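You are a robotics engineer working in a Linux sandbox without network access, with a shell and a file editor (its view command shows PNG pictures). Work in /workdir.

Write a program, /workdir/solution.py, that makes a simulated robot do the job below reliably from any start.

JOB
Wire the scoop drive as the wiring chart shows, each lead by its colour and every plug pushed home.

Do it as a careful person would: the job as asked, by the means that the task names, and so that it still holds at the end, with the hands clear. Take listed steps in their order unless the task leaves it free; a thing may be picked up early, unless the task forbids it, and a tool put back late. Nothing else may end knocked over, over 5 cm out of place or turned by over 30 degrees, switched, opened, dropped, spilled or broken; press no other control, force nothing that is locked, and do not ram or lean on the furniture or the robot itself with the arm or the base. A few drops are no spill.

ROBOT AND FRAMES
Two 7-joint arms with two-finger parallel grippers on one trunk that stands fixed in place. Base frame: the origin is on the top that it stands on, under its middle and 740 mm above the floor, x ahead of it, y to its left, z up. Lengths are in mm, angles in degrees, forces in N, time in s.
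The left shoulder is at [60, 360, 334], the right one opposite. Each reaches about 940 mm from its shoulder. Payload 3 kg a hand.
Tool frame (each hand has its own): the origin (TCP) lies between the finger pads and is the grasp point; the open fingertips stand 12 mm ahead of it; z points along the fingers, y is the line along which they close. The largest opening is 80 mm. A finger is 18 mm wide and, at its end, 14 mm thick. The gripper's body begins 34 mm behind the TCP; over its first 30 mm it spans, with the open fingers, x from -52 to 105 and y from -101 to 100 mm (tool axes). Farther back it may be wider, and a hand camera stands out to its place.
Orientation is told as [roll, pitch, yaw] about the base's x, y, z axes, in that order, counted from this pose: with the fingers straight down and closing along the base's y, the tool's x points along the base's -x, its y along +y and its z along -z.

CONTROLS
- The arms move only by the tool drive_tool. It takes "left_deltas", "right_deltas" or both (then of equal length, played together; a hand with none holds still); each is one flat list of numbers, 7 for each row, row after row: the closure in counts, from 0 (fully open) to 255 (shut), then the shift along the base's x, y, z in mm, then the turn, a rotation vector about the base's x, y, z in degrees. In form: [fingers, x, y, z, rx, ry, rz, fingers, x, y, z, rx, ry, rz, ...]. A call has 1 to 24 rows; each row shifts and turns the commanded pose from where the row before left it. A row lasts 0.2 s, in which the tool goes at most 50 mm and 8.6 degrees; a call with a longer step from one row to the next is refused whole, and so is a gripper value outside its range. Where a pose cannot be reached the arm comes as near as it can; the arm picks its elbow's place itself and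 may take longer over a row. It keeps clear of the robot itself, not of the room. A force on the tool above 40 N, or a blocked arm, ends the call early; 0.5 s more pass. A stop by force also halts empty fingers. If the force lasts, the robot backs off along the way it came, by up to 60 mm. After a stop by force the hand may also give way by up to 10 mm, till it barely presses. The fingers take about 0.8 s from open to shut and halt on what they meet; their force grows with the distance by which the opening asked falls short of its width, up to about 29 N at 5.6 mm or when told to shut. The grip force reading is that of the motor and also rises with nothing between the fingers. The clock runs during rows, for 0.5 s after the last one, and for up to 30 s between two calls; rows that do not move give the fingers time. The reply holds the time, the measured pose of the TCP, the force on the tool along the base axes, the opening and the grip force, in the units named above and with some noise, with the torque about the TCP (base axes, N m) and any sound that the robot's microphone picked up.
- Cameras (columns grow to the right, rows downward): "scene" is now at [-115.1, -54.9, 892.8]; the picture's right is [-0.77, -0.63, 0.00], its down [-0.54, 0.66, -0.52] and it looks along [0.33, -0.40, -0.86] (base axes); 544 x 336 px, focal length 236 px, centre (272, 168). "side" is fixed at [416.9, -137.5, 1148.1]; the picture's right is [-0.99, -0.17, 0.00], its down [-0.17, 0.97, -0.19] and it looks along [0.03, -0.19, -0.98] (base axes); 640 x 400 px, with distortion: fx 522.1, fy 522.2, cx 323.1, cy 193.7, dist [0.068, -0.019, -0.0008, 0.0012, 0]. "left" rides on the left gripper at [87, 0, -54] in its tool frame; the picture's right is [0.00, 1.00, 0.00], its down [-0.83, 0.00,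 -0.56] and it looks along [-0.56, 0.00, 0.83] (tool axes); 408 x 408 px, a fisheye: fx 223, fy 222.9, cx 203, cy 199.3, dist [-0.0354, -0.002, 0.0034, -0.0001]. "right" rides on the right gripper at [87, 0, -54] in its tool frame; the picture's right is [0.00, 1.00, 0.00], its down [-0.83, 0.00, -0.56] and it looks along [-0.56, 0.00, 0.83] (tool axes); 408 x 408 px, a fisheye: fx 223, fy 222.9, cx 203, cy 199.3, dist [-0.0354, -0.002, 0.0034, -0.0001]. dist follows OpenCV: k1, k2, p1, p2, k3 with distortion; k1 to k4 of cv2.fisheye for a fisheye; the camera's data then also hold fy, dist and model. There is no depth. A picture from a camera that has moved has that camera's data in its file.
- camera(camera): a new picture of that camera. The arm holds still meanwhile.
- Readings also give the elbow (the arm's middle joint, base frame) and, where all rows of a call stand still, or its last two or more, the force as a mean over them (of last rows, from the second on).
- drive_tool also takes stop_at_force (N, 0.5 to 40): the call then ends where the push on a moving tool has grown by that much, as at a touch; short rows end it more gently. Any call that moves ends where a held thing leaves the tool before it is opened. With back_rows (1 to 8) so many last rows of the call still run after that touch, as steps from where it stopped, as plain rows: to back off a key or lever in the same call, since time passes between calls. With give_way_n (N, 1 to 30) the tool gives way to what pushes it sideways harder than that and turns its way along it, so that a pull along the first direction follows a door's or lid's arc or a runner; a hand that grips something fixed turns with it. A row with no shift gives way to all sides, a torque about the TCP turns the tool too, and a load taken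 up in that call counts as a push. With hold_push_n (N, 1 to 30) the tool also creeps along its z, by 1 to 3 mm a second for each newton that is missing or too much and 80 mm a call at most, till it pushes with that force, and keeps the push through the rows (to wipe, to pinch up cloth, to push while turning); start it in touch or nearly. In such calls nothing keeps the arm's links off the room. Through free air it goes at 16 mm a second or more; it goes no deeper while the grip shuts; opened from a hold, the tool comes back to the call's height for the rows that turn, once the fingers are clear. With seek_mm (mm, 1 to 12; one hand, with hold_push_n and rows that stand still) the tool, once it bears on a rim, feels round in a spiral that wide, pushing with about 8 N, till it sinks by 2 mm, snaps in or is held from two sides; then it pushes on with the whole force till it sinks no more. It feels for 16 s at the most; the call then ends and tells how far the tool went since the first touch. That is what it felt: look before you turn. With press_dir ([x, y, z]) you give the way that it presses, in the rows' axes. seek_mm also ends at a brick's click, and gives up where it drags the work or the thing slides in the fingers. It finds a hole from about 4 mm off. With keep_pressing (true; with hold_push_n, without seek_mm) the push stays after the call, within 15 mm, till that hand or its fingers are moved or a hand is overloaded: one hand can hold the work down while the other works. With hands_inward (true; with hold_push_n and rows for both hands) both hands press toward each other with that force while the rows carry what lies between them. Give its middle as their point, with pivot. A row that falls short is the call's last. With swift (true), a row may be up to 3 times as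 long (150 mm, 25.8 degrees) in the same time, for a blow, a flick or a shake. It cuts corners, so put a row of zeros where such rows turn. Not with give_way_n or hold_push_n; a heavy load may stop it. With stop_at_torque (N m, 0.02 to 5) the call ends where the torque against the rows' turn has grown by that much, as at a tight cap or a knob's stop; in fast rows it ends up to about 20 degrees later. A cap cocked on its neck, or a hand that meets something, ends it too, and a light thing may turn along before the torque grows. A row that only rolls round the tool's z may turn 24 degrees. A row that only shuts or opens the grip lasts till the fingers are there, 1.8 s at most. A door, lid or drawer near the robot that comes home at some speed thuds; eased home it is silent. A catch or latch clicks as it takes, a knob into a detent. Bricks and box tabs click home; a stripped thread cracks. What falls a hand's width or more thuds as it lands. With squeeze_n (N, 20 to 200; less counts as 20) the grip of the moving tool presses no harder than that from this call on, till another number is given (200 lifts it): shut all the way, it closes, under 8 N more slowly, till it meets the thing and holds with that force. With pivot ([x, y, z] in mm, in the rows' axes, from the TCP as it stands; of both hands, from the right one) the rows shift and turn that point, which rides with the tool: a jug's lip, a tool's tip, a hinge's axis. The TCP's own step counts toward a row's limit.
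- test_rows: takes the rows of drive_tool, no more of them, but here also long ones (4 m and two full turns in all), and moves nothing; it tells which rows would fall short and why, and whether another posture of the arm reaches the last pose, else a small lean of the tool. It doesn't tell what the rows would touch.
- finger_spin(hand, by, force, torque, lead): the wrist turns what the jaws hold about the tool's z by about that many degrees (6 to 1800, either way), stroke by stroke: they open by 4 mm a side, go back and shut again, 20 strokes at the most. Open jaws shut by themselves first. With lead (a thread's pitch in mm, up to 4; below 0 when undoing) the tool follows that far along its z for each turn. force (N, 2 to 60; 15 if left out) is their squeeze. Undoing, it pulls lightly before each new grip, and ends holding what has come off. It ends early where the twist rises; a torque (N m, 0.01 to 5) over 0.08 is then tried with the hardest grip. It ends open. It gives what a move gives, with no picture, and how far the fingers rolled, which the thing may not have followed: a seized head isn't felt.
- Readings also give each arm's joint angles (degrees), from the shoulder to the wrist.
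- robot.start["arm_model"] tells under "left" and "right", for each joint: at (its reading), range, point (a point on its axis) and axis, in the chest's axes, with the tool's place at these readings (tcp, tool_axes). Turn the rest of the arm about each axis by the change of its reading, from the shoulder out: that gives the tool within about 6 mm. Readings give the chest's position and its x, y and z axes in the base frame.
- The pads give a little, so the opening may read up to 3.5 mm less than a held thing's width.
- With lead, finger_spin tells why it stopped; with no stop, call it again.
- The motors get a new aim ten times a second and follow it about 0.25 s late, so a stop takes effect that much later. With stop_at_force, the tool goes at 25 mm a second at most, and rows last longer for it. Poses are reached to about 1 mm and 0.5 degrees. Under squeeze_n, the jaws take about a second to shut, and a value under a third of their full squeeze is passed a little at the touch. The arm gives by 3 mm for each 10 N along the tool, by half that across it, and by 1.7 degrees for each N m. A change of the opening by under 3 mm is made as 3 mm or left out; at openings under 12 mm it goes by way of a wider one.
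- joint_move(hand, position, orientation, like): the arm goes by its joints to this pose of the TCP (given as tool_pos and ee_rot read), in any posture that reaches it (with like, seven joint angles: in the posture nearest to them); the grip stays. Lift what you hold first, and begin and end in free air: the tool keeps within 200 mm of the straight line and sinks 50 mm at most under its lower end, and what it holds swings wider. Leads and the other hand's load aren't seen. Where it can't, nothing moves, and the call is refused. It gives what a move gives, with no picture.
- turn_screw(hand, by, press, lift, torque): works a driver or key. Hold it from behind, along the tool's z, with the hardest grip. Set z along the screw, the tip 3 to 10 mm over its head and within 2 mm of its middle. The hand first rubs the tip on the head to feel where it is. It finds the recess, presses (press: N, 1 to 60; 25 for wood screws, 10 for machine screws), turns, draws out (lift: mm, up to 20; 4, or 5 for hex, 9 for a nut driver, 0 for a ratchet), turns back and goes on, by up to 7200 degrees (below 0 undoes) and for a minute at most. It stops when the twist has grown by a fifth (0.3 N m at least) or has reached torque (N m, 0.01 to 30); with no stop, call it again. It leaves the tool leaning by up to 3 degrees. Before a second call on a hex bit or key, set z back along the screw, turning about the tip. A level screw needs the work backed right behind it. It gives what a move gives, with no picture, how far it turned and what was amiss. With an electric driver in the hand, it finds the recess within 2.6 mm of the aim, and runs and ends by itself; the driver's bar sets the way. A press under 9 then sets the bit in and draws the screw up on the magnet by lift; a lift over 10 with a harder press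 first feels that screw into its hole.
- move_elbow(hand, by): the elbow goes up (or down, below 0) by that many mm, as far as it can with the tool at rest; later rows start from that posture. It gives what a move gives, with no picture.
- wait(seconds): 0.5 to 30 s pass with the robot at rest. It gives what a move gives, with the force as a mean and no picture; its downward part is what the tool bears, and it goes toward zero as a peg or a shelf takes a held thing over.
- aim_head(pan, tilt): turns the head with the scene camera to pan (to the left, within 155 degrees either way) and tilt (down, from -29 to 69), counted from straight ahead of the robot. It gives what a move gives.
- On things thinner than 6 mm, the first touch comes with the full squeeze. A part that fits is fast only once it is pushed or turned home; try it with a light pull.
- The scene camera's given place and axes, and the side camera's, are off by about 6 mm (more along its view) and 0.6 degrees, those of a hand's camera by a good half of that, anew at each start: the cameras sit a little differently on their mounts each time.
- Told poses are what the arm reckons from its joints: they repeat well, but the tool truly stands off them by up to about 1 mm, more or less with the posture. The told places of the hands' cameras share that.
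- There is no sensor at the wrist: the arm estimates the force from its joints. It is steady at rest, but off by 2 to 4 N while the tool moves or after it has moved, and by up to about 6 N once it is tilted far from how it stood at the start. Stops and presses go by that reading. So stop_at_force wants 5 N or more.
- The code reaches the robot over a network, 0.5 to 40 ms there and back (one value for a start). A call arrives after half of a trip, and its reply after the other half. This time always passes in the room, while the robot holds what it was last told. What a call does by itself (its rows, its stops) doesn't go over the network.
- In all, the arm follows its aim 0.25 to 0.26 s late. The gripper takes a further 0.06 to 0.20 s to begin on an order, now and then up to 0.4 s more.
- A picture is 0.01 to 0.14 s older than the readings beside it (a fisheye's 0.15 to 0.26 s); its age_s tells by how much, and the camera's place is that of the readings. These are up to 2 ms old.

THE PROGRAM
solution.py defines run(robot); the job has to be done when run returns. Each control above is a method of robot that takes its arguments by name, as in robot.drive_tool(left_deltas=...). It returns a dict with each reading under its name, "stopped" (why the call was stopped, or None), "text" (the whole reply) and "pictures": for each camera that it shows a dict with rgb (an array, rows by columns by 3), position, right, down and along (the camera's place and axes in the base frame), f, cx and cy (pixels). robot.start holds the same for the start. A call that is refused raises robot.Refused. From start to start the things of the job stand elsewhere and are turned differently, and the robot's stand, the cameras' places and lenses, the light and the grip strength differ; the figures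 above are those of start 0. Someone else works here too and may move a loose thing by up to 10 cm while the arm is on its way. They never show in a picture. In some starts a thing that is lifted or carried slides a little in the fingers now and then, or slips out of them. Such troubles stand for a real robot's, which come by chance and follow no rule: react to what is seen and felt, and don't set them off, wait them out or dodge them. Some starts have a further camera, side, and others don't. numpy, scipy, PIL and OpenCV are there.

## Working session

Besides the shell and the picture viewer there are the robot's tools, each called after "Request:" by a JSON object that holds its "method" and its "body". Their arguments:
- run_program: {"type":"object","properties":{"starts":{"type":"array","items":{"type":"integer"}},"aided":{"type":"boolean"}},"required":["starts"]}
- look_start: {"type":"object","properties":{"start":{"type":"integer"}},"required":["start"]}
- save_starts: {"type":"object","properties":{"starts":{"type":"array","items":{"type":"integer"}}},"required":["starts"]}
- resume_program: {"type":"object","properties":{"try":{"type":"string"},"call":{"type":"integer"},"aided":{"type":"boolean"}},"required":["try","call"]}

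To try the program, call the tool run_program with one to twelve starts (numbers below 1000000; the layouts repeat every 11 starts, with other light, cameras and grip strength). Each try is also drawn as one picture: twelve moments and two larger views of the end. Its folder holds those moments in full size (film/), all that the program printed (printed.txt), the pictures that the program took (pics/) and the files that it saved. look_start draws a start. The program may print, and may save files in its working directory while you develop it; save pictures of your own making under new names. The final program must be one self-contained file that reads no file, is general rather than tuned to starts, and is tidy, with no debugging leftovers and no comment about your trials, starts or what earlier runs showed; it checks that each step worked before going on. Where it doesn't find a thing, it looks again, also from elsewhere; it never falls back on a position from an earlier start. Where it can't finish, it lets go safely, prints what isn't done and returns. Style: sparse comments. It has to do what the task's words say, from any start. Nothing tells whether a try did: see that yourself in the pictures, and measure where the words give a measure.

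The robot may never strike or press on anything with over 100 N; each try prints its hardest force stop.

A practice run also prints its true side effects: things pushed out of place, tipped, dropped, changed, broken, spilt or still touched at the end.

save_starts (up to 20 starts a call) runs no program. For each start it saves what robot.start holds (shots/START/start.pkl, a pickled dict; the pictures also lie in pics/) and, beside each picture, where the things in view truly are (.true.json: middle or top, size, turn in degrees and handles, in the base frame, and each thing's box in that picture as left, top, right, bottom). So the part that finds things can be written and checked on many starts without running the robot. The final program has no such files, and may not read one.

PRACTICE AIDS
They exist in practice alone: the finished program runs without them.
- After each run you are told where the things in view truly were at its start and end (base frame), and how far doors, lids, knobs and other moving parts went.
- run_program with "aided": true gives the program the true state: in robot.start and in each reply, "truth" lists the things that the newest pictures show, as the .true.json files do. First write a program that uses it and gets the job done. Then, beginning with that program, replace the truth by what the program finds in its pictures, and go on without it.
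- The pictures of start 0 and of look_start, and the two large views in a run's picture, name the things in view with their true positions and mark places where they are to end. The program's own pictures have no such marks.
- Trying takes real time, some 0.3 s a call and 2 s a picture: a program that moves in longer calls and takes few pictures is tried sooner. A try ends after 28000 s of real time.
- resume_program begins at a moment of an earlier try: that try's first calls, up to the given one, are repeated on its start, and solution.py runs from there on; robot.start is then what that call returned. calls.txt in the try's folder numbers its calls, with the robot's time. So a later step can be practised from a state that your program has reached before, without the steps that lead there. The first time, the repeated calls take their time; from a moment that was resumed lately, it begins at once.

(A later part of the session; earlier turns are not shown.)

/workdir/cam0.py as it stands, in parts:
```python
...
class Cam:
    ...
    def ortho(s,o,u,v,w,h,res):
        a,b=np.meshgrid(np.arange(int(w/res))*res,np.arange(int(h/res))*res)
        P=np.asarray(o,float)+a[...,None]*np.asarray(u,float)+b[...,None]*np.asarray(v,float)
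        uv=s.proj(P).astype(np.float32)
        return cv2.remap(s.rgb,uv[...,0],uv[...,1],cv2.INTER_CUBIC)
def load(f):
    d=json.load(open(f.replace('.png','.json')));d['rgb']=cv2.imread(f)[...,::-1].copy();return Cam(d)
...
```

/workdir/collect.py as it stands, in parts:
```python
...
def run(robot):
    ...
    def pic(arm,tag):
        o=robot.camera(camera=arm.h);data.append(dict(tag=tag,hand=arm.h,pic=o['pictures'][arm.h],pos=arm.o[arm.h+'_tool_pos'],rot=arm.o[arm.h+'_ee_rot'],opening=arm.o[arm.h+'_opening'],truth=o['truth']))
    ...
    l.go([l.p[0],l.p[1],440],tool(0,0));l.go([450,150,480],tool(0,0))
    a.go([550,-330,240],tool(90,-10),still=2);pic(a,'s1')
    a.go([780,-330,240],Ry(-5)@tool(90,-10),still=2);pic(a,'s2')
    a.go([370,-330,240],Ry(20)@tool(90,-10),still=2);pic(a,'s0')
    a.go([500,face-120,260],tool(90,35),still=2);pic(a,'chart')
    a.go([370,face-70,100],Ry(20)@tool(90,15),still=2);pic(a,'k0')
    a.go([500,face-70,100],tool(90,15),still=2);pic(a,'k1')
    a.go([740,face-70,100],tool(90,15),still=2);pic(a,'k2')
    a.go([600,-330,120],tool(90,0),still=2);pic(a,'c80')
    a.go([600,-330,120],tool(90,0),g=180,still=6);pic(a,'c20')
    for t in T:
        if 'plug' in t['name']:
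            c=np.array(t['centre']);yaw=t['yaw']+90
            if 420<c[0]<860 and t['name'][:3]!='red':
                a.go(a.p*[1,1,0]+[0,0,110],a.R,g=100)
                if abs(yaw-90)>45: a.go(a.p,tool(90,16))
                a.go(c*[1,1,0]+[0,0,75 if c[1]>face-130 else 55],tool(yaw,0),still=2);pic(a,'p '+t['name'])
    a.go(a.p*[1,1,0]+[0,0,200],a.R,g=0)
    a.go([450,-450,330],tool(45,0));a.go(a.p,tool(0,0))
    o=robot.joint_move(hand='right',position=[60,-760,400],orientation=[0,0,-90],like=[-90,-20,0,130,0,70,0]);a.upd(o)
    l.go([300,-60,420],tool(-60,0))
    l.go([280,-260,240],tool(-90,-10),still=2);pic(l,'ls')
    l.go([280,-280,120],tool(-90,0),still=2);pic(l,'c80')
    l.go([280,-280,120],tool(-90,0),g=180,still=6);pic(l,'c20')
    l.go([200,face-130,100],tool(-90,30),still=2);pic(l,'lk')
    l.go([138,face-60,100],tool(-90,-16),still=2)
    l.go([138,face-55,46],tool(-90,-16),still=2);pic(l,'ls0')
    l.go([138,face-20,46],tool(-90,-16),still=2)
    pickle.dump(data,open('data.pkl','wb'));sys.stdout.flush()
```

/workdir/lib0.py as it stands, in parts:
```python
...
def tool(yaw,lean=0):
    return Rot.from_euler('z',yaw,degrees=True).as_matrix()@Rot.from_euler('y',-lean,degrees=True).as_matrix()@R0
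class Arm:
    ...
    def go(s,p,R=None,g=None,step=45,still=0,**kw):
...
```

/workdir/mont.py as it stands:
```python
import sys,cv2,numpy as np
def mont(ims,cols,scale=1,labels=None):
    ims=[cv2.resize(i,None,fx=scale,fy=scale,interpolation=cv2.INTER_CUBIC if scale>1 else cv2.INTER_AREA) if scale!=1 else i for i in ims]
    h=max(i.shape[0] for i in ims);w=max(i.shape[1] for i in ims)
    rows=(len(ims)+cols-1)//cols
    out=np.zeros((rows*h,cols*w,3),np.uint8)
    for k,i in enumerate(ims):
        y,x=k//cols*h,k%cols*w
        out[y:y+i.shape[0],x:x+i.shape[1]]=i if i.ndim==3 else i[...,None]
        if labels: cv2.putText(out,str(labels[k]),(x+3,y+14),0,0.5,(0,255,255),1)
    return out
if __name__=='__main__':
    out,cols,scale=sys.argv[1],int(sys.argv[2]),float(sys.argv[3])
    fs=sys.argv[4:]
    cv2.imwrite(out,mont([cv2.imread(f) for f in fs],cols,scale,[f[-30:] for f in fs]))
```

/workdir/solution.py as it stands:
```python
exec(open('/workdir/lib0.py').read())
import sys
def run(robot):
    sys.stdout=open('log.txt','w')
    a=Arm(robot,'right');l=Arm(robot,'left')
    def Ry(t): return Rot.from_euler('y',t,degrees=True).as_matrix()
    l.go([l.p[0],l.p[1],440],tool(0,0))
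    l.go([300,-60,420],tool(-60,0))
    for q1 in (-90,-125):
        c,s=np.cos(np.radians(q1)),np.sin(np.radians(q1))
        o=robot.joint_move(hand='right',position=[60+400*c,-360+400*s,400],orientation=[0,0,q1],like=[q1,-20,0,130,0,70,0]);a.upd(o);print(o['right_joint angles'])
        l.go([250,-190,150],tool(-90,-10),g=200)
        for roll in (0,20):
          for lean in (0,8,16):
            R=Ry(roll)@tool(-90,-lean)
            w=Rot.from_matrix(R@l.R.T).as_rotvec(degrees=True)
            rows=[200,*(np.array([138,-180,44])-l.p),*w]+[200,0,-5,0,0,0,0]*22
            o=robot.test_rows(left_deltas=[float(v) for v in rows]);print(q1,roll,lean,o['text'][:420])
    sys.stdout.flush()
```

Request:
{"method": "run_program", "body": {"starts": [2]}}

```text
start 2: the program ran to its end; ended at 10 s after 18 calls; force stops 0; side effects: none; picture: runs/008_start2/film.png
truly, at the start (base frame, mm): red lead middle [285.0, -449.0, 4.0]; red plug middle [129.0, -461.0, 7.0], turned 92.0 degrees; red plug middle [443.0, -456.0, 7.0], turned -94.0 degrees; orange lead middle [300.0, -263.0, 3.0]; orange plug middle [144.0, -273.0, 7.0], turned 94.0 degrees; orange plug middle [456.0, -250.0, 7.0], turned -85.0 degrees; black lead middle [672.0, -296.0, 7.0]; black plug middle [493.0, -269.0, 6.0], turned 72.0 degrees; black plug middle [849.0, -274.0, 7.0], turned -76.0 degrees; green lead middle [578.0, -329.0, 5.0]; green plug middle [395.0, -336.0, 6.0], turned 86.0 degrees; green plug middle [762.0, -310.0, 6.0], turned -87.0 degrees; blue lead middle [532.0, -448.0, 3.0]; blue plug middle [305.0, -464.0, 7.0], turned 93.0 degrees; blue plug middle [760.0, -438.0, 7.0], turned -86.0 degrees; wiring chart middle [490.0, -16.0, 140.0],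 turned 0.0 degrees
truly, at the end (base frame, mm): red lead middle [285.0, -449.0, 4.0]; red plug middle [129.0, -461.0, 7.0], turned 92.0 degrees; red plug middle [443.0, -456.0, 7.0], turned -94.0 degrees; orange lead middle [300.0, -263.0, 3.0]; orange plug middle [144.0, -273.0, 7.0], turned 94.0 degrees; orange plug middle [456.0, -250.0, 7.0], turned -85.0 degrees; black lead middle [672.0, -296.0, 7.0]; black plug middle [493.0, -269.0, 6.0], turned 72.0 degrees; black plug middle [849.0, -274.0, 7.0], turned -76.0 degrees; green lead middle [578.0, -329.0, 5.0]; green plug middle [395.0, -336.0, 6.0], turned 86.0 degrees; green plug middle [762.0, -310.0, 6.0], turned -87.0 degrees; blue lead middle [532.0, -448.0, 3.0]; blue plug middle [305.0, -464.0, 7.0], turned 93.0 degrees; blue plug middle [760.0, -438.0, 7.0], turned -86.0 degrees; wiring chart middle [490.0, -16.0, 140.0], turned 0.0 degrees
```

```bash
cd /workdir; R=$(ls -d runs/* | tail -1); cat $R/log.txt
```

```text
left go [632.3 -41.2 440. ] -> [632.1 -40.7 439.6] [0.0, 0.0, 0.2] None [1.6, -0.9, -1.3] 80.0 [31.8, 29.0, 4.8, 62.1, -2.3, 89.0, 36.3] []
left go [300 -60 420] -> [300.  -60.4 420.4] [0.2, -0.1, -60.1] None [-0.5, -0.7, 1.2] 80.0 [40.8, -14.6, 17.7, 120.8, 4.4, 73.1, -3.4] []
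[-91.3, -28.6, 1.0, 137.1, 0.6, 71.3, -0.4]
left go [ 250 -190  150] -> [ 250.5 -190.6  149.7] [-0.4, 10.4, -89.8] None [0.5, -0.7, 1.3] 17.2 [51.6, 26.1, 21.4, 111.3, -14.7, 55.3, -8.3] []
-90 0 0 left hand would fall short: row 11, 12, 13, 14, 15, 16, 17, 18, 19, 20, 21, 22, 23 (row 11: the arm would meet the robot's body; short by 7.0 mm and 0.0 degrees; no clear posture reaches the last pose from here)
-90 0 8 left hand would fall short: row 9, 10, 11, 12, 13, 14, 15, 16, 17, 18, 19, 20, 21, 22, 23 (row 9: the arm would meet the robot's body; short by 8.0 mm and 0.0 degrees; no clear posture reaches the last pose from here)
-90 0 16 left hand would fall short: row 5, 6, 7, 8, 9, 10, 11, 12, 13, 14, 15, 16, 17, 18, 19, 20, 21, 22, 23 (row 5: the arm would meet the other arm; short by 5.0 mm and 0.0 degrees; no clear posture reaches the last pose from here)
-90 20 0 left hand would fall short: row 14, 15, 16, 17, 18, 19, 20, 21, 22, 23 (row 14: the arm would meet the robot's body; short by 8.0 mm and 0.0 degrees; no clear posture reaches the last pose from here)
-90 20 8 left hand would fall short: row 12, 13, 14, 15, 16, 17, 18, 19, 20, 21, 22, 23 (row 12: the arm would meet the robot's body; short by 6.0 mm and 0.0 degrees; no clear posture reaches the last pose from here)
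-90 20 16 left hand would fall short: row 10, 11, 12, 13, 14, 15, 16, 17, 18, 19, 20, 21, 22, 23 (row 10: the arm would meet the robot's body; short by 6.0 mm and 0.0 degrees; no clear posture reaches the last pose from here)
[-121.1, -28.7, -3.4, 137.3, -1.6, 71.3, 1.3]
left go [ 250 -190  150] -> [ 250.1 -190.2  150.6] [0.1, 9.8, -90.2] None [-0.3, -0.5, 0.8] 17.2 [51.6, 25.6, 21.4, 111.9, -15.1, 54.4, -8.4] []
-125 0 0 left hand would fall short: row 11, 12, 13, 14, 15, 16, 17, 18, 19, 20, 21, 22, 23 (row 11: the arm would meet the robot's body; short by 7.0 mm and 0.0 degrees; no clear posture reaches the last pose from here)
-125 0 8 left hand would fall short: row 9, 10, 11, 12, 13, 14, 15, 16, 17, 18, 19, 20, 21, 22, 23 (row 9: the arm would meet the robot's body; short by 8.0 mm and 0.0 degrees; no clear posture reaches the last pose from here)
-125 0 16 left hand would fall short: row 7, 8, 9, 10, 11, 12, 13, 14, 15, 16, 17, 18, 19, 20, 21, 22, 23 (row 7: the arm would meet the robot's body; short by 8.0 mm and 0.0 degrees; no clear posture reaches the last pose from here)
-125 20 0 left hand would fall short: row 14, 15, 16, 17, 18, 19, 20, 21, 22, 23 (row 14: the arm would meet the robot's body; short by 7.0 mm and 0.0 degrees; no clear posture reaches the last pose from here)
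-125 20 8 left hand would fall short: row 12, 13, 14, 15, 16, 17, 18, 19, 20, 21, 22, 23 (row 12: the arm would meet the robot's body; short by 6.0 mm and 0.0 degrees; no clear posture reaches the last pose from here)
-125 20 16 left hand would fall short: row 10, 11, 12, 13, 14, 15, 16, 17, 18, 19, 20, 21, 22, 23 (row 10: the arm would meet the robot's body; short by 7.0 mm and 0.0 degrees; no clear posture reaches the last pose from here)
```

```bash
cd /workdir; python3 - <<'E'
s=open('collect.py').read()
i=s.index("    l.go([280,-280,120],tool(-90,0),still=2)");j=s.index("    pickle.dump")
s=s[:i]+"""    l.go([330,-270,60],tool(-90,-10),still=2);pic(l,'c80')
    l.go([330,-270,60],tool(-90,-10),g=180,still=6);pic(l,'c20')
    l.go([250,face-50,130],tool(-90,-10),still=2);pic(l,'ls0')
"""+s[j:]
s=s.replace("pic(a,'c80')","pic(a,'c80')").replace("[600,-330,120],tool(90,0)","[600,-340,60],tool(90,-10)")
open('solution.py','w').write(s);open('collect.py','w').write(s)
E
```

```text
(no output)
```

Request:
{"method": "run_program", "body": {"starts": [11,1,3,4,5,6,7,8,9,10], "aided": true}}

```text
start 11: the program ran to its end; ended at 69 s after 49 calls; force stops 0; side effects: none; picture: runs/009_start11/film.png
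truly, at the start (base frame, mm): red lead middle [143.0, -237.0, 4.0]; red plug middle [-13.0, -255.0, 7.0], turned 99.0 degrees; red plug middle [297.0, -208.0, 7.0], turned -81.0 degrees; orange lead middle [240.0, -240.0, 3.0]; orange plug middle [85.0, -225.0, 7.0], turned 84.0 degrees; orange plug middle [397.0, -256.0, 7.0], turned -96.0 degrees; black lead middle [650.0, -241.0, 3.0]; black plug middle [472.0, -196.0, 6.0], turned 76.0 degrees; black plug middle [827.0, -286.0, 6.0], turned -104.0 degrees; green lead middle [729.0, -311.0, 3.0]; green plug middle [543.0, -320.0, 6.0], turned 93.0 degrees; green plug middle [916.0, -301.0, 6.0], turned -87.0 degrees; blue lead middle [459.0, -407.0, 3.0]; blue plug middle [231.0, -396.0, 7.0], turned 87.0 degrees; blue plug middle [687.0, -418.0, 7.0], turned -93.0 degrees; wiring chart middle [496.0, 33.0, 140.0], turned 0.0 degrees
truly, at the end (base frame, mm): red lead middle [143.0, -237.0, 4.0]; red plug middle [-13.0, -255.0, 7.0], turned 99.0 degrees; red plug middle [297.0, -208.0, 7.0], turned -81.0 degrees; orange lead middle [240.0, -240.0, 3.0]; orange plug middle [85.0, -225.0, 7.0], turned 84.0 degrees; orange plug middle [397.0, -256.0, 7.0], turned -96.0 degrees; black lead middle [650.0, -241.0, 3.0]; black plug middle [472.0, -196.0, 6.0], turned 76.0 degrees; black plug middle [827.0, -286.0, 6.0], turned -104.0 degrees; green lead middle [729.0, -311.0, 3.0]; green plug middle [543.0, -320.0, 6.0], turned 93.0 degrees; green plug middle [916.0, -301.0, 6.0], turned -87.0 degrees; blue lead middle [459.0, -407.0, 3.0]; blue plug middle [231.0, -396.0, 7.0], turned 87.0 degrees; blue plug middle [687.0, -418.0, 7.0], turned -93.0 degrees; wiring chart middle [496.0, 33.0, 140.0], turned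 0.0 degrees

start 1: the program ran to its end; ended at 76 s after 53 calls; force stops 1, the hardest at 40 N; side effects: none; picture: runs/009_start1/film.png
truly, at the start (base frame, mm): red lead middle [356.0, -360.0, 3.0]; red plug middle [207.0, -410.0, 7.0], turned 109.0 degrees; red plug middle [505.0, -310.0, 7.0], turned -71.0 degrees; orange lead middle [451.0, -242.0, 3.0]; orange plug middle [297.0, -274.0, 7.0], turned 102.0 degrees; orange plug middle [604.0, -211.0, 7.0], turned -78.0 degrees; black lead middle [670.0, -196.0, 3.0]; black plug middle [488.0, -211.0, 6.0], turned 95.0 degrees; black plug middle [853.0, -180.0, 6.0], turned -85.0 degrees; green lead middle [726.0, -285.0, 3.0]; green plug middle [541.0, -259.0, 6.0], turned 82.0 degrees; green plug middle [910.0, -310.0, 6.0], turned -98.0 degrees; blue lead middle [603.0, -378.0, 3.0]; blue plug middle [375.0, -398.0, 7.0], turned 95.0 degrees; blue plug middle [830.0, -358.0, 7.0], turned -85.0 degrees; wiring chart middle [512.0, 37.0, 140.0], turned 1.0 degrees
truly, at the end (base frame, mm): red lead middle [356.0, -360.0, 3.0]; red plug middle [207.0, -410.0, 7.0], turned 109.0 degrees; red plug middle [505.0, -310.0, 7.0], turned -71.0 degrees; orange lead middle [451.0, -242.0, 3.0]; orange plug middle [297.0, -274.0, 7.0], turned 102.0 degrees; orange plug middle [604.0, -211.0, 7.0], turned -78.0 degrees; black lead middle [670.0, -196.0, 3.0]; black plug middle [488.0, -211.0, 6.0], turned 95.0 degrees; black plug middle [853.0, -180.0, 6.0], turned -85.0 degrees; green lead middle [726.0, -285.0, 3.0]; green plug middle [541.0, -259.0, 6.0], turned 82.0 degrees; green plug middle [910.0, -310.0, 6.0], turned -98.0 degrees; blue lead middle [603.0, -378.0,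 3.0]; blue plug middle [375.0, -398.0, 7.0], turned 95.0 degrees; blue plug middle [830.0, -358.0, 7.0], turned -85.0 degrees; wiring chart middle [512.0, 37.0, 140.0], turned 1.0 degrees

start 3: the program ran to its end; ended at 72 s after 49 calls; force stops 0; side effects: none; picture: runs/009_start3/film.png
truly, at the start (base frame, mm): red lead middle [149.0, -214.0, 5.0]; red plug middle [-9.0, -205.0, 7.0], turned 88.0 degrees; red plug middle [305.0, -214.0, 7.0], turned -92.0 degrees; orange lead middle [276.0, -245.0, 3.0]; orange plug middle [127.0, -197.0, 7.0], turned 72.0 degrees; orange plug middle [425.0, -294.0, 7.0], turned -108.0 degrees; black lead middle [739.0, -240.0, 3.0]; black plug middle [556.0, -257.0, 6.0], turned 92.0 degrees; black plug middle [918.0, -205.0, 6.0], turned -77.0 degrees; green lead middle [601.0, -279.0, 3.0]; green plug middle [420.0, -231.0, 6.0], turned 75.0 degrees; green plug middle [781.0, -328.0, 6.0], turned -105.0 degrees; blue lead middle [429.0, -367.0, 3.0]; blue plug middle [201.0, -371.0, 7.0], turned 91.0 degrees; blue plug middle [658.0, -362.0, 7.0], turned -89.0 degrees; wiring chart middle [518.0, 38.0, 140.0], turned 0.0 degrees
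truly, at the end (base frame, mm): red lead middle [149.0, -214.0, 5.0]; red plug middle [-9.0, -205.0, 7.0], turned 88.0 degrees; red plug middle [305.0, -214.0, 7.0], turned -92.0 degrees; orange lead middle [276.0, -245.0, 3.0]; orange plug middle [127.0, -197.0, 7.0], turned 72.0 degrees; orange plug middle [425.0, -294.0, 7.0], turned -108.0 degrees; black lead middle [739.0, -240.0, 3.0]; black plug middle [556.0, -257.0, 6.0], turned 92.0 degrees; black plug middle [918.0, -205.0, 6.0], turned -77.0 degrees; green lead middle [601.0, -279.0, 3.0]; green plug middle [420.0, -231.0, 6.0], turned 75.0 degrees; green plug middle [781.0, -328.0, 6.0], turned -105.0 degrees; blue lead middle [429.0, -367.0, 3.0]; blue plug middle [201.0, -371.0, 7.0], turned 91.0 degrees; blue plug middle [658.0, -362.0, 7.0], turned -89.0 degrees; wiring chart middle [518.0, 38.0, 140.0], turned 0.0 degrees

start 4: the program ran to its end; ended at 80 s after 53 calls; force stops 0; side effects: none; picture: runs/009_start4/film.png
truly, at the start (base frame, mm): red lead middle [155.0, -218.0, 3.0]; red plug middle [-1.0, -204.0, 7.0], turned 85.0 degrees; red plug middle [311.0, -232.0, 7.0], turned -95.0 degrees; orange lead middle [295.0, -206.0, 3.0]; orange plug middle [140.0, -182.0, 7.0], turned 81.0 degrees; orange plug middle [450.0, -229.0, 7.0], turned -99.0 degrees; black lead middle [706.0, -210.0, 3.0]; black plug middle [524.0, -214.0, 6.0], turned 91.0 degrees; black plug middle [889.0, -206.0, 6.0], turned -89.0 degrees; green lead middle [645.0, -357.0, 4.0]; green plug middle [463.0, -321.0, 6.0], turned 80.0 degrees; green plug middle [825.0, -402.0, 6.0], turned -105.0 degrees; blue lead middle [444.0, -360.0, 3.0]; blue plug middle [219.0, -398.0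, 7.0], turned 101.0 degrees; blue plug middle [663.0, -304.0, 7.0], turned -74.0 degrees; wiring chart middle [490.0, 34.0, 140.0], turned 0.0 degrees
truly, at the end (base frame, mm): red lead middle [155.0, -218.0, 3.0]; red plug middle [-1.0, -204.0, 7.0], turned 85.0 degrees; red plug middle [311.0, -232.0, 7.0], turned -95.0 degrees; orange lead middle [295.0, -206.0, 3.0]; orange plug middle [140.0, -182.0, 7.0], turned 81.0 degrees; orange plug middle [450.0, -229.0, 7.0], turned -99.0 degrees; black lead middle [706.0, -210.0, 3.0]; black plug middle [524.0, -214.0, 6.0], turned 91.0 degrees; black plug middle [889.0, -206.0, 6.0], turned -89.0 degrees; green lead middle [645.0, -357.0, 4.0]; green plug middle [463.0, -321.0, 6.0], turned 80.0 degrees; green plug middle [825.0, -402.0, 6.0], turned -105.0 degrees; blue lead middle [444.0, -360.0, 3.0]; blue plug middle [219.0, -398.0, 7.0], turned 101.0 degrees; blue plug middle [663.0, -304.0, 7.0], turned -74.0 degrees; wiring chart middle [490.0, 34.0, 140.0], turned 0.0 degrees

start 5: the program ran to its end; ended at 70 s after 49 calls; force stops 0; side effects: none; picture: runs/009_start5/film.png
truly, at the start (base frame, mm): red lead middle [317.0, -265.0, 3.0]; red plug middle [166.0, -308.0, 7.0], turned 106.0 degrees; red plug middle [468.0, -223.0, 7.0], turned -74.0 degrees; orange lead middle [262.0, -187.0, 3.0]; orange plug middle [106.0, -193.0, 7.0], turned 92.0 degrees; orange plug middle [419.0, -181.0, 7.0], turned -88.0 degrees; black lead middle [627.0, -354.0, 3.0]; black plug middle [444.0, -347.0, 6.0], turned 88.0 degrees; black plug middle [810.0, -363.0, 6.0], turned -93.0 degrees; green lead middle [742.0, -323.0, 4.0]; green plug middle [563.0, -372.0, 6.0],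 turned 105.0 degrees; green plug middle [922.0, -275.0, 6.0], turned -75.0 degrees; blue lead middle [421.0, -386.0, 3.0]; blue plug middle [193.0, -393.0, 7.0], turned 92.0 degrees; blue plug middle [649.0, -379.0, 7.0], turned -88.0 degrees; wiring chart middle [490.0, 34.0, 140.0], turned 0.0 degrees
truly, at the end (base frame, mm): red lead middle [317.0, -265.0, 3.0]; red plug middle [166.0, -308.0, 7.0], turned 106.0 degrees; red plug middle [468.0, -223.0, 7.0], turned -74.0 degrees; orange lead middle [262.0, -187.0, 3.0]; orange plug middle [106.0, -193.0, 7.0], turned 92.0 degrees; orange plug middle [419.0, -181.0, 7.0], turned -88.0 degrees; black lead middle [627.0, -354.0, 3.0]; black plug middle [444.0, -347.0, 6.0], turned 88.0 degrees; black plug middle [810.0, -363.0, 6.0], turned -93.0 degrees; green lead middle [742.0, -323.0, 4.0]; green plug middle [563.0, -372.0, 6.0], turned 105.0 degrees; green plug middle [922.0, -275.0, 6.0], turned -75.0 degrees; blue lead middle [421.0, -386.0, 3.0]; blue plug middle [193.0, -393.0, 7.0], turned 92.0 degrees; blue plug middle [649.0, -379.0, 7.0], turned -88.0 degrees; wiring chart middle [490.0, 34.0, 140.0], turned 0.0 degrees

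start 6: the program ran to its end; ended at 72 s after 49 calls; force stops 0; side effects: none; picture: runs/009_start6/film.png
truly, at the start (base frame, mm): red lead middle [337.0, -374.0, 3.0]; red plug middle [181.0, -389.0, 7.0], turned 96.0 degrees; red plug middle [493.0, -358.0, 7.0], turned -84.0 degrees; orange lead middle [297.0, -218.0, 3.0]; orange plug middle [145.0, -254.0, 7.0], turned 103.0 degrees; orange plug middle [450.0, -182.0, 7.0], turned -77.0 degrees; black lead middle [743.0, -238.0, 3.0]; black plug middle [562.0, -264.0, 6.0], turned 98.0 degrees; black plug middle [924.0, -213.0, 6.0], turned -82.0 degrees; green lead middle [678.0, -307.0, 3.0]; green plug middle [492.0, -307.0, 6.0], turned 90.0 degrees; green plug middle [865.0, -307.0, 6.0], turned -90.0 degrees; blue lead middle [538.0, -409.0, 3.0]; blue plug middle [310.0, -400.0, 7.0], turned 88.0 degrees; blue plug middle [766.0, -418.0, 7.0], turned -92.0 degrees; wiring chart middle [490.0, 34.0, 140.0], turned 0.0 degrees
truly, at the end (base frame, mm): red lead middle [337.0, -374.0, 3.0]; red plug middle [181.0, -389.0, 7.0], turned 96.0 degrees; red plug middle [493.0, -358.0, 7.0], turned -84.0 degrees; orange lead middle [297.0, -218.0, 3.0]; orange plug middle [145.0, -254.0, 7.0], turned 103.0 degrees; orange plug middle [450.0, -182.0, 7.0], turned -77.0 degrees; black lead middle [743.0, -238.0, 3.0]; black plug middle [562.0, -264.0, 6.0], turned 98.0 degrees; black plug middle [924.0, -213.0, 6.0], turned -82.0 degrees; green lead middle [678.0, -307.0, 3.0]; green plug middle [492.0, -307.0, 6.0], turned 90.0 degrees; green plug middle [865.0, -307.0, 6.0], turned -90.0 degrees; blue lead middle [538.0, -409.0, 3.0]; blue plug middle [310.0, -400.0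, 7.0], turned 88.0 degrees; blue plug middle [766.0, -418.0, 7.0], turned -92.0 degrees; wiring chart middle [490.0, 34.0, 140.0], turned 0.0 degrees

start 7: the program ran to its end; ended at 85 s after 57 calls; force stops 0; side effects: none; picture: runs/009_start7/film.png
truly, at the start (base frame, mm): red lead middle [355.0, -390.0, 5.0]; red plug middle [199.0, -375.0, 7.0], turned 82.0 degrees; red plug middle [510.0, -418.0, 7.0], turned -98.0 degrees; orange lead middle [341.0, -207.0, 3.0]; orange plug middle [185.0, -192.0, 7.0], turned 85.0 degrees; orange plug middle [497.0, -222.0, 7.0], turned -95.0 degrees; black lead middle [624.0, -271.0, 3.0]; black plug middle [441.0, -259.0, 6.0], turned 86.0 degrees; black plug middle [806.0, -284.0, 6.0], turned -94.0 degrees; green lead middle [657.0, -191.0, 3.0]; green plug middle [471.0, -187.0, 6.0], turned 89.0 degrees; green plug middle [844.0, -195.0, 6.0], turned -91.0 degrees; blue lead middle [494.0, -401.0, 3.0]; blue plug middle [266.0, -386.0, 7.0], turned 86.0 degrees; blue plug middle [722.0, -415.0, 7.0], turned -94.0 degrees; wiring chart middle [490.0, 34.0, 140.0], turned 0.0 degrees
truly, at the end (base frame, mm): red lead middle [355.0, -390.0, 5.0]; red plug middle [199.0, -375.0, 7.0], turned 82.0 degrees; red plug middle [510.0, -418.0, 7.0], turned -98.0 degrees; orange lead middle [341.0, -207.0, 3.0]; orange plug middle [185.0, -192.0, 7.0], turned 85.0 degrees; orange plug middle [497.0, -222.0, 7.0], turned -95.0 degrees; black lead middle [624.0, -271.0, 3.0]; black plug middle [441.0, -259.0, 6.0], turned 86.0 degrees; black plug middle [806.0, -284.0, 6.0], turned -94.0 degrees; green lead middle [657.0, -191.0, 3.0]; green plug middle [471.0, -187.0, 6.0], turned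 89.0 degrees; green plug middle [844.0, -195.0, 6.0], turned -91.0 degrees; blue lead middle [494.0, -401.0, 3.0]; blue plug middle [266.0, -386.0, 7.0], turned 86.0 degrees; blue plug middle [722.0, -415.0, 7.0], turned -94.0 degrees; wiring chart middle [490.0, 34.0, 140.0], turned 0.0 degrees

start 8: the program ran to its end; ended at 70 s after 49 calls; force stops 0; side effects: none; picture: runs/009_start8/film.png
truly, at the start (base frame, mm): red lead middle [167.0, -197.0, 3.0]; red plug middle [9.0, -203.0, 7.0], turned 92.0 degrees; red plug middle [324.0, -197.0, 7.0], turned -93.0 degrees; orange lead middle [241.0, -249.0, 4.0]; orange plug middle [106.0, -181.0, 11.0], turned 52.0 degrees; orange plug middle [395.0, -260.0, 7.0], turned -81.0 degrees; black lead middle [702.0, -258.0, 3.0]; black plug middle [519.0, -259.0, 6.0], turned 90.0 degrees; black plug middle [885.0, -258.0, 6.0], turned -90.0 degrees; green lead middle [636.0, -361.0, 3.0]; green plug middle [452.0, -332.0, 6.0], turned 81.0 degrees; green plug middle [821.0, -389.0, 6.0], turned -99.0 degrees; blue lead middle [473.0, -371.0, 3.0]; blue plug middle [245.0, -355.0, 7.0], turned 86.0 degrees; blue plug middle [701.0, -387.0, 7.0], turned -94.0 degrees; wiring chart middle [490.0, 34.0, 140.0], turned 0.0 degrees
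truly, at the end (base frame, mm): red lead middle [167.0, -197.0, 3.0]; red plug middle [9.0, -203.0, 7.0], turned 92.0 degrees; red plug middle [324.0, -197.0, 7.0], turned -93.0 degrees; orange lead middle [241.0, -249.0, 4.0]; orange plug middle [106.0, -181.0, 11.0], turned 52.0 degrees; orange plug middle [395.0, -260.0, 7.0], turned -81.0 degrees; black lead middle [702.0, -258.0, 3.0]; black plug middle [519.0, -259.0, 6.0], turned 90.0 degrees; black plug middle [885.0, -258.0, 6.0], turned -90.0 degrees; green lead middle [636.0, -361.0, 3.0]; green plug middle [452.0, -332.0, 6.0], turned 81.0 degrees; green plug middle [821.0, -389.0, 6.0], turned -99.0 degrees; blue lead middle [473.0, -371.0, 3.0]; blue plug middle [245.0, -355.0, 7.0], turned 86.0 degrees; blue plug middle [701.0, -387.0, 7.0], turned -94.0 degrees; wiring chart middle [490.0, 34.0, 140.0], turned 0.0 degrees

start 9: the program ran to its end; ended at 80 s after 53 calls; force stops 0; side effects: none; picture: runs/009_start9/film.png
truly, at the start (base frame, mm): red lead middle [184.0, -250.0, 3.0]; red plug middle [32.0, -212.0, 7.0], turned 76.0 degrees; red plug middle [336.0, -289.0, 7.0], turned -104.0 degrees; orange lead middle [277.0, -238.0, 3.0]; orange plug middle [122.0, -215.0, 7.0], turned 82.0 degrees; orange plug middle [432.0, -260.0, 7.0], turned -98.0 degrees; black lead middle [630.0, -272.0, 3.0]; black plug middle [451.0, -312.0, 6.0], turned 103.0 degrees; black plug middle [808.0, -231.0, 6.0], turned -77.0 degrees; green lead middle [743.0, -297.0, 3.0]; green plug middle [557.0, -305.0, 6.0], turned 92.0 degrees; green plug middle [930.0, -290.0, 6.0], turned -88.0 degrees; blue lead middle [564.0, -387.0, 3.0]; blue plug middle [336.0, -406.0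, 7.0], turned 95.0 degrees; blue plug middle [792.0, -369.0, 7.0], turned -85.0 degrees; wiring chart middle [490.0, 34.0, 140.0], turned 0.0 degrees
truly, at the end (base frame, mm): red lead middle [184.0, -250.0, 3.0]; red plug middle [32.0, -212.0, 7.0], turned 76.0 degrees; red plug middle [336.0, -289.0, 7.0], turned -104.0 degrees; orange lead middle [277.0, -238.0, 3.0]; orange plug middle [122.0, -215.0, 7.0], turned 82.0 degrees; orange plug middle [432.0, -260.0, 7.0], turned -98.0 degrees; black lead middle [630.0, -272.0, 3.0]; black plug middle [451.0, -312.0, 6.0], turned 103.0 degrees; black plug middle [808.0, -231.0, 6.0], turned -77.0 degrees; green lead middle [743.0, -297.0, 3.0]; green plug middle [557.0, -305.0, 6.0], turned 92.0 degrees; green plug middle [930.0, -290.0, 6.0], turned -88.0 degrees; blue lead middle [564.0, -387.0, 3.0]; blue plug middle [336.0, -406.0, 7.0], turned 95.0 degrees; blue plug middle [792.0, -369.0, 7.0], turned -85.0 degrees; wiring chart middle [490.0, 34.0, 140.0], turned 0.0 degrees

start 10: the program ran to its end; ended at 73 s after 49 calls; force stops 0; side effects: none; picture: runs/009_start10/film.png
truly, at the start (base frame, mm): red lead middle [146.0, -203.0, 5.0]; red plug middle [-11.0, -181.0, 7.0], turned 85.0 degrees; red plug middle [301.0, -210.0, 7.0], turned -95.0 degrees; orange lead middle [282.0, -247.0, 3.0]; orange plug middle [135.0, -191.0, 7.0], turned 69.0 degrees; orange plug middle [429.0, -302.0, 7.0], turned -111.0 degrees; black lead middle [588.0, -251.0, 3.0]; black plug middle [405.0, -249.0, 6.0], turned 89.0 degrees; black plug middle [771.0, -253.0, 6.0], turned -91.0 degrees; green lead middle [723.0, -314.0, 3.0]; green plug middle [541.0, -354.0, 6.0],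 turned 103.0 degrees; green plug middle [905.0, -273.0, 6.0], turned -77.0 degrees; blue lead middle [564.0, -390.0, 3.0]; blue plug middle [336.0, -368.0, 7.0], turned 84.0 degrees; blue plug middle [791.0, -413.0, 7.0], turned -96.0 degrees; wiring chart middle [495.0, 35.0, 140.0], turned 1.0 degrees
truly, at the end (base frame, mm): red lead middle [146.0, -203.0, 5.0]; red plug middle [-11.0, -181.0, 7.0], turned 85.0 degrees; red plug middle [301.0, -210.0, 7.0], turned -95.0 degrees; orange lead middle [282.0, -247.0, 3.0]; orange plug middle [135.0, -191.0, 7.0], turned 69.0 degrees; orange plug middle [429.0, -302.0, 7.0], turned -111.0 degrees; black lead middle [588.0, -251.0, 3.0]; black plug middle [405.0, -249.0, 6.0], turned 89.0 degrees; black plug middle [771.0, -253.0, 6.0], turned -91.0 degrees; green lead middle [723.0, -314.0, 3.0]; green plug middle [541.0, -354.0, 6.0], turned 103.0 degrees; green plug middle [905.0, -273.0, 6.0], turned -77.0 degrees; blue lead middle [564.0, -390.0, 3.0]; blue plug middle [336.0, -368.0, 7.0], turned 84.0 degrees; blue plug middle [791.0, -413.0, 7.0], turned -96.0 degrees; wiring chart middle [495.0, 35.0, 140.0], turned 1.0 degrees
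```

```bash
cd /workdir; ls runs; grep -l stopped runs/*/log.txt
```

```text
002_start1
003_start0
004_start0
005_start0
006_start0
007_start2
008_start2
009_start1
009_start10
009_start11
009_start3
009_start4
009_start5
009_start6
009_start7
009_start8
009_start9
runs/009_start1/log.txt
```

```bash
cd /workdir; grep -B2 -A1 stopped runs/009_start1/log.txt | cut -c1-260; python3 - <<'E'
import pickle,glob,cv2,numpy as np
from cam0 import *
from mont import mont
ims=[]
for r in ['runs/009_start11','runs/009_start1','runs/007_start2']+[f'runs/009_start{i}' for i in range(3,11)]:
    D=pickle.load(open(r+'/data.pkl','rb'))
    d={x['tag']:x for x in D if x['hand']=='right'}
    face=[t for t in d['chart']['truth'] if t['name']=='wiring chart'][0]['centre'][1]-184
    a=Cam(d['k0']['pic']).ortho([40,face,90],[1,0,0],[0,0,-1],330,100,.8)
    b=Cam(d['k1']['pic']).ortho([370,face,90],[1,0,0],[0,0,-1],250,100,.8)
    c=Cam(d['k2']['pic']).ortho([620,face,90],[1,0,0],[0,0,-1],330,100,.8)
    e=d['chart']['pic']['rgb'][::-1,::-1][110:235,80:330]
    im=np.hstack([a,b,c,e])[...,::-1].copy();cv2.putText(im,r[9:],(0,12),0,.5,(0,255,255))
    for x in range(100,950,100): cv2.line(im,(int((x-40)/.8),115),(int((x-40)/.8),125),(0,0,255))
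    ims.append(im)
cv2.imwrite('v/a.png',mont(ims,1))
E
```

```text
right go [ 487.4 -211.1  110. ] -> [ 486.9 -211.1  110. ] [-0.1, -0.1, -175.2] None [0.9, -0.1, -0.3] 48.3 [22.6, 9.0, -3.2, 146.6, 1.4, 24.4, -166.7] []
right go [ 486.9 -211.1  110. ] -> [ 487.5 -210.8  109.4] [0.3, -16.1, 89.7] None [0.2, -0.6, 0.2] 48.3 [20.6, 9.2, -1.7, 146.7, 40.5, 24.4, -108.0] []
right go [ 853. -180.   75.] -> [ 781.9 -185.7   86. ] [2.7, -2.2, 21.4] stopped in row 11 (right hand): the force on the tool passed its limit at 40 N (the readings are from after the stop); the commanded pose is now the measured one [0.2, -0.3, 0.8] 48.0 [30
right go [ 781.9 -185.7  110. ] -> [ 780.8 -186.1  109.2] [2.4, -2.6, 21.5] None [1.5, -1.0, -0.3] 48.3 [30.7, 51.6, -24.1, 78.2, 26.9, 53.5, -22.3] []
```

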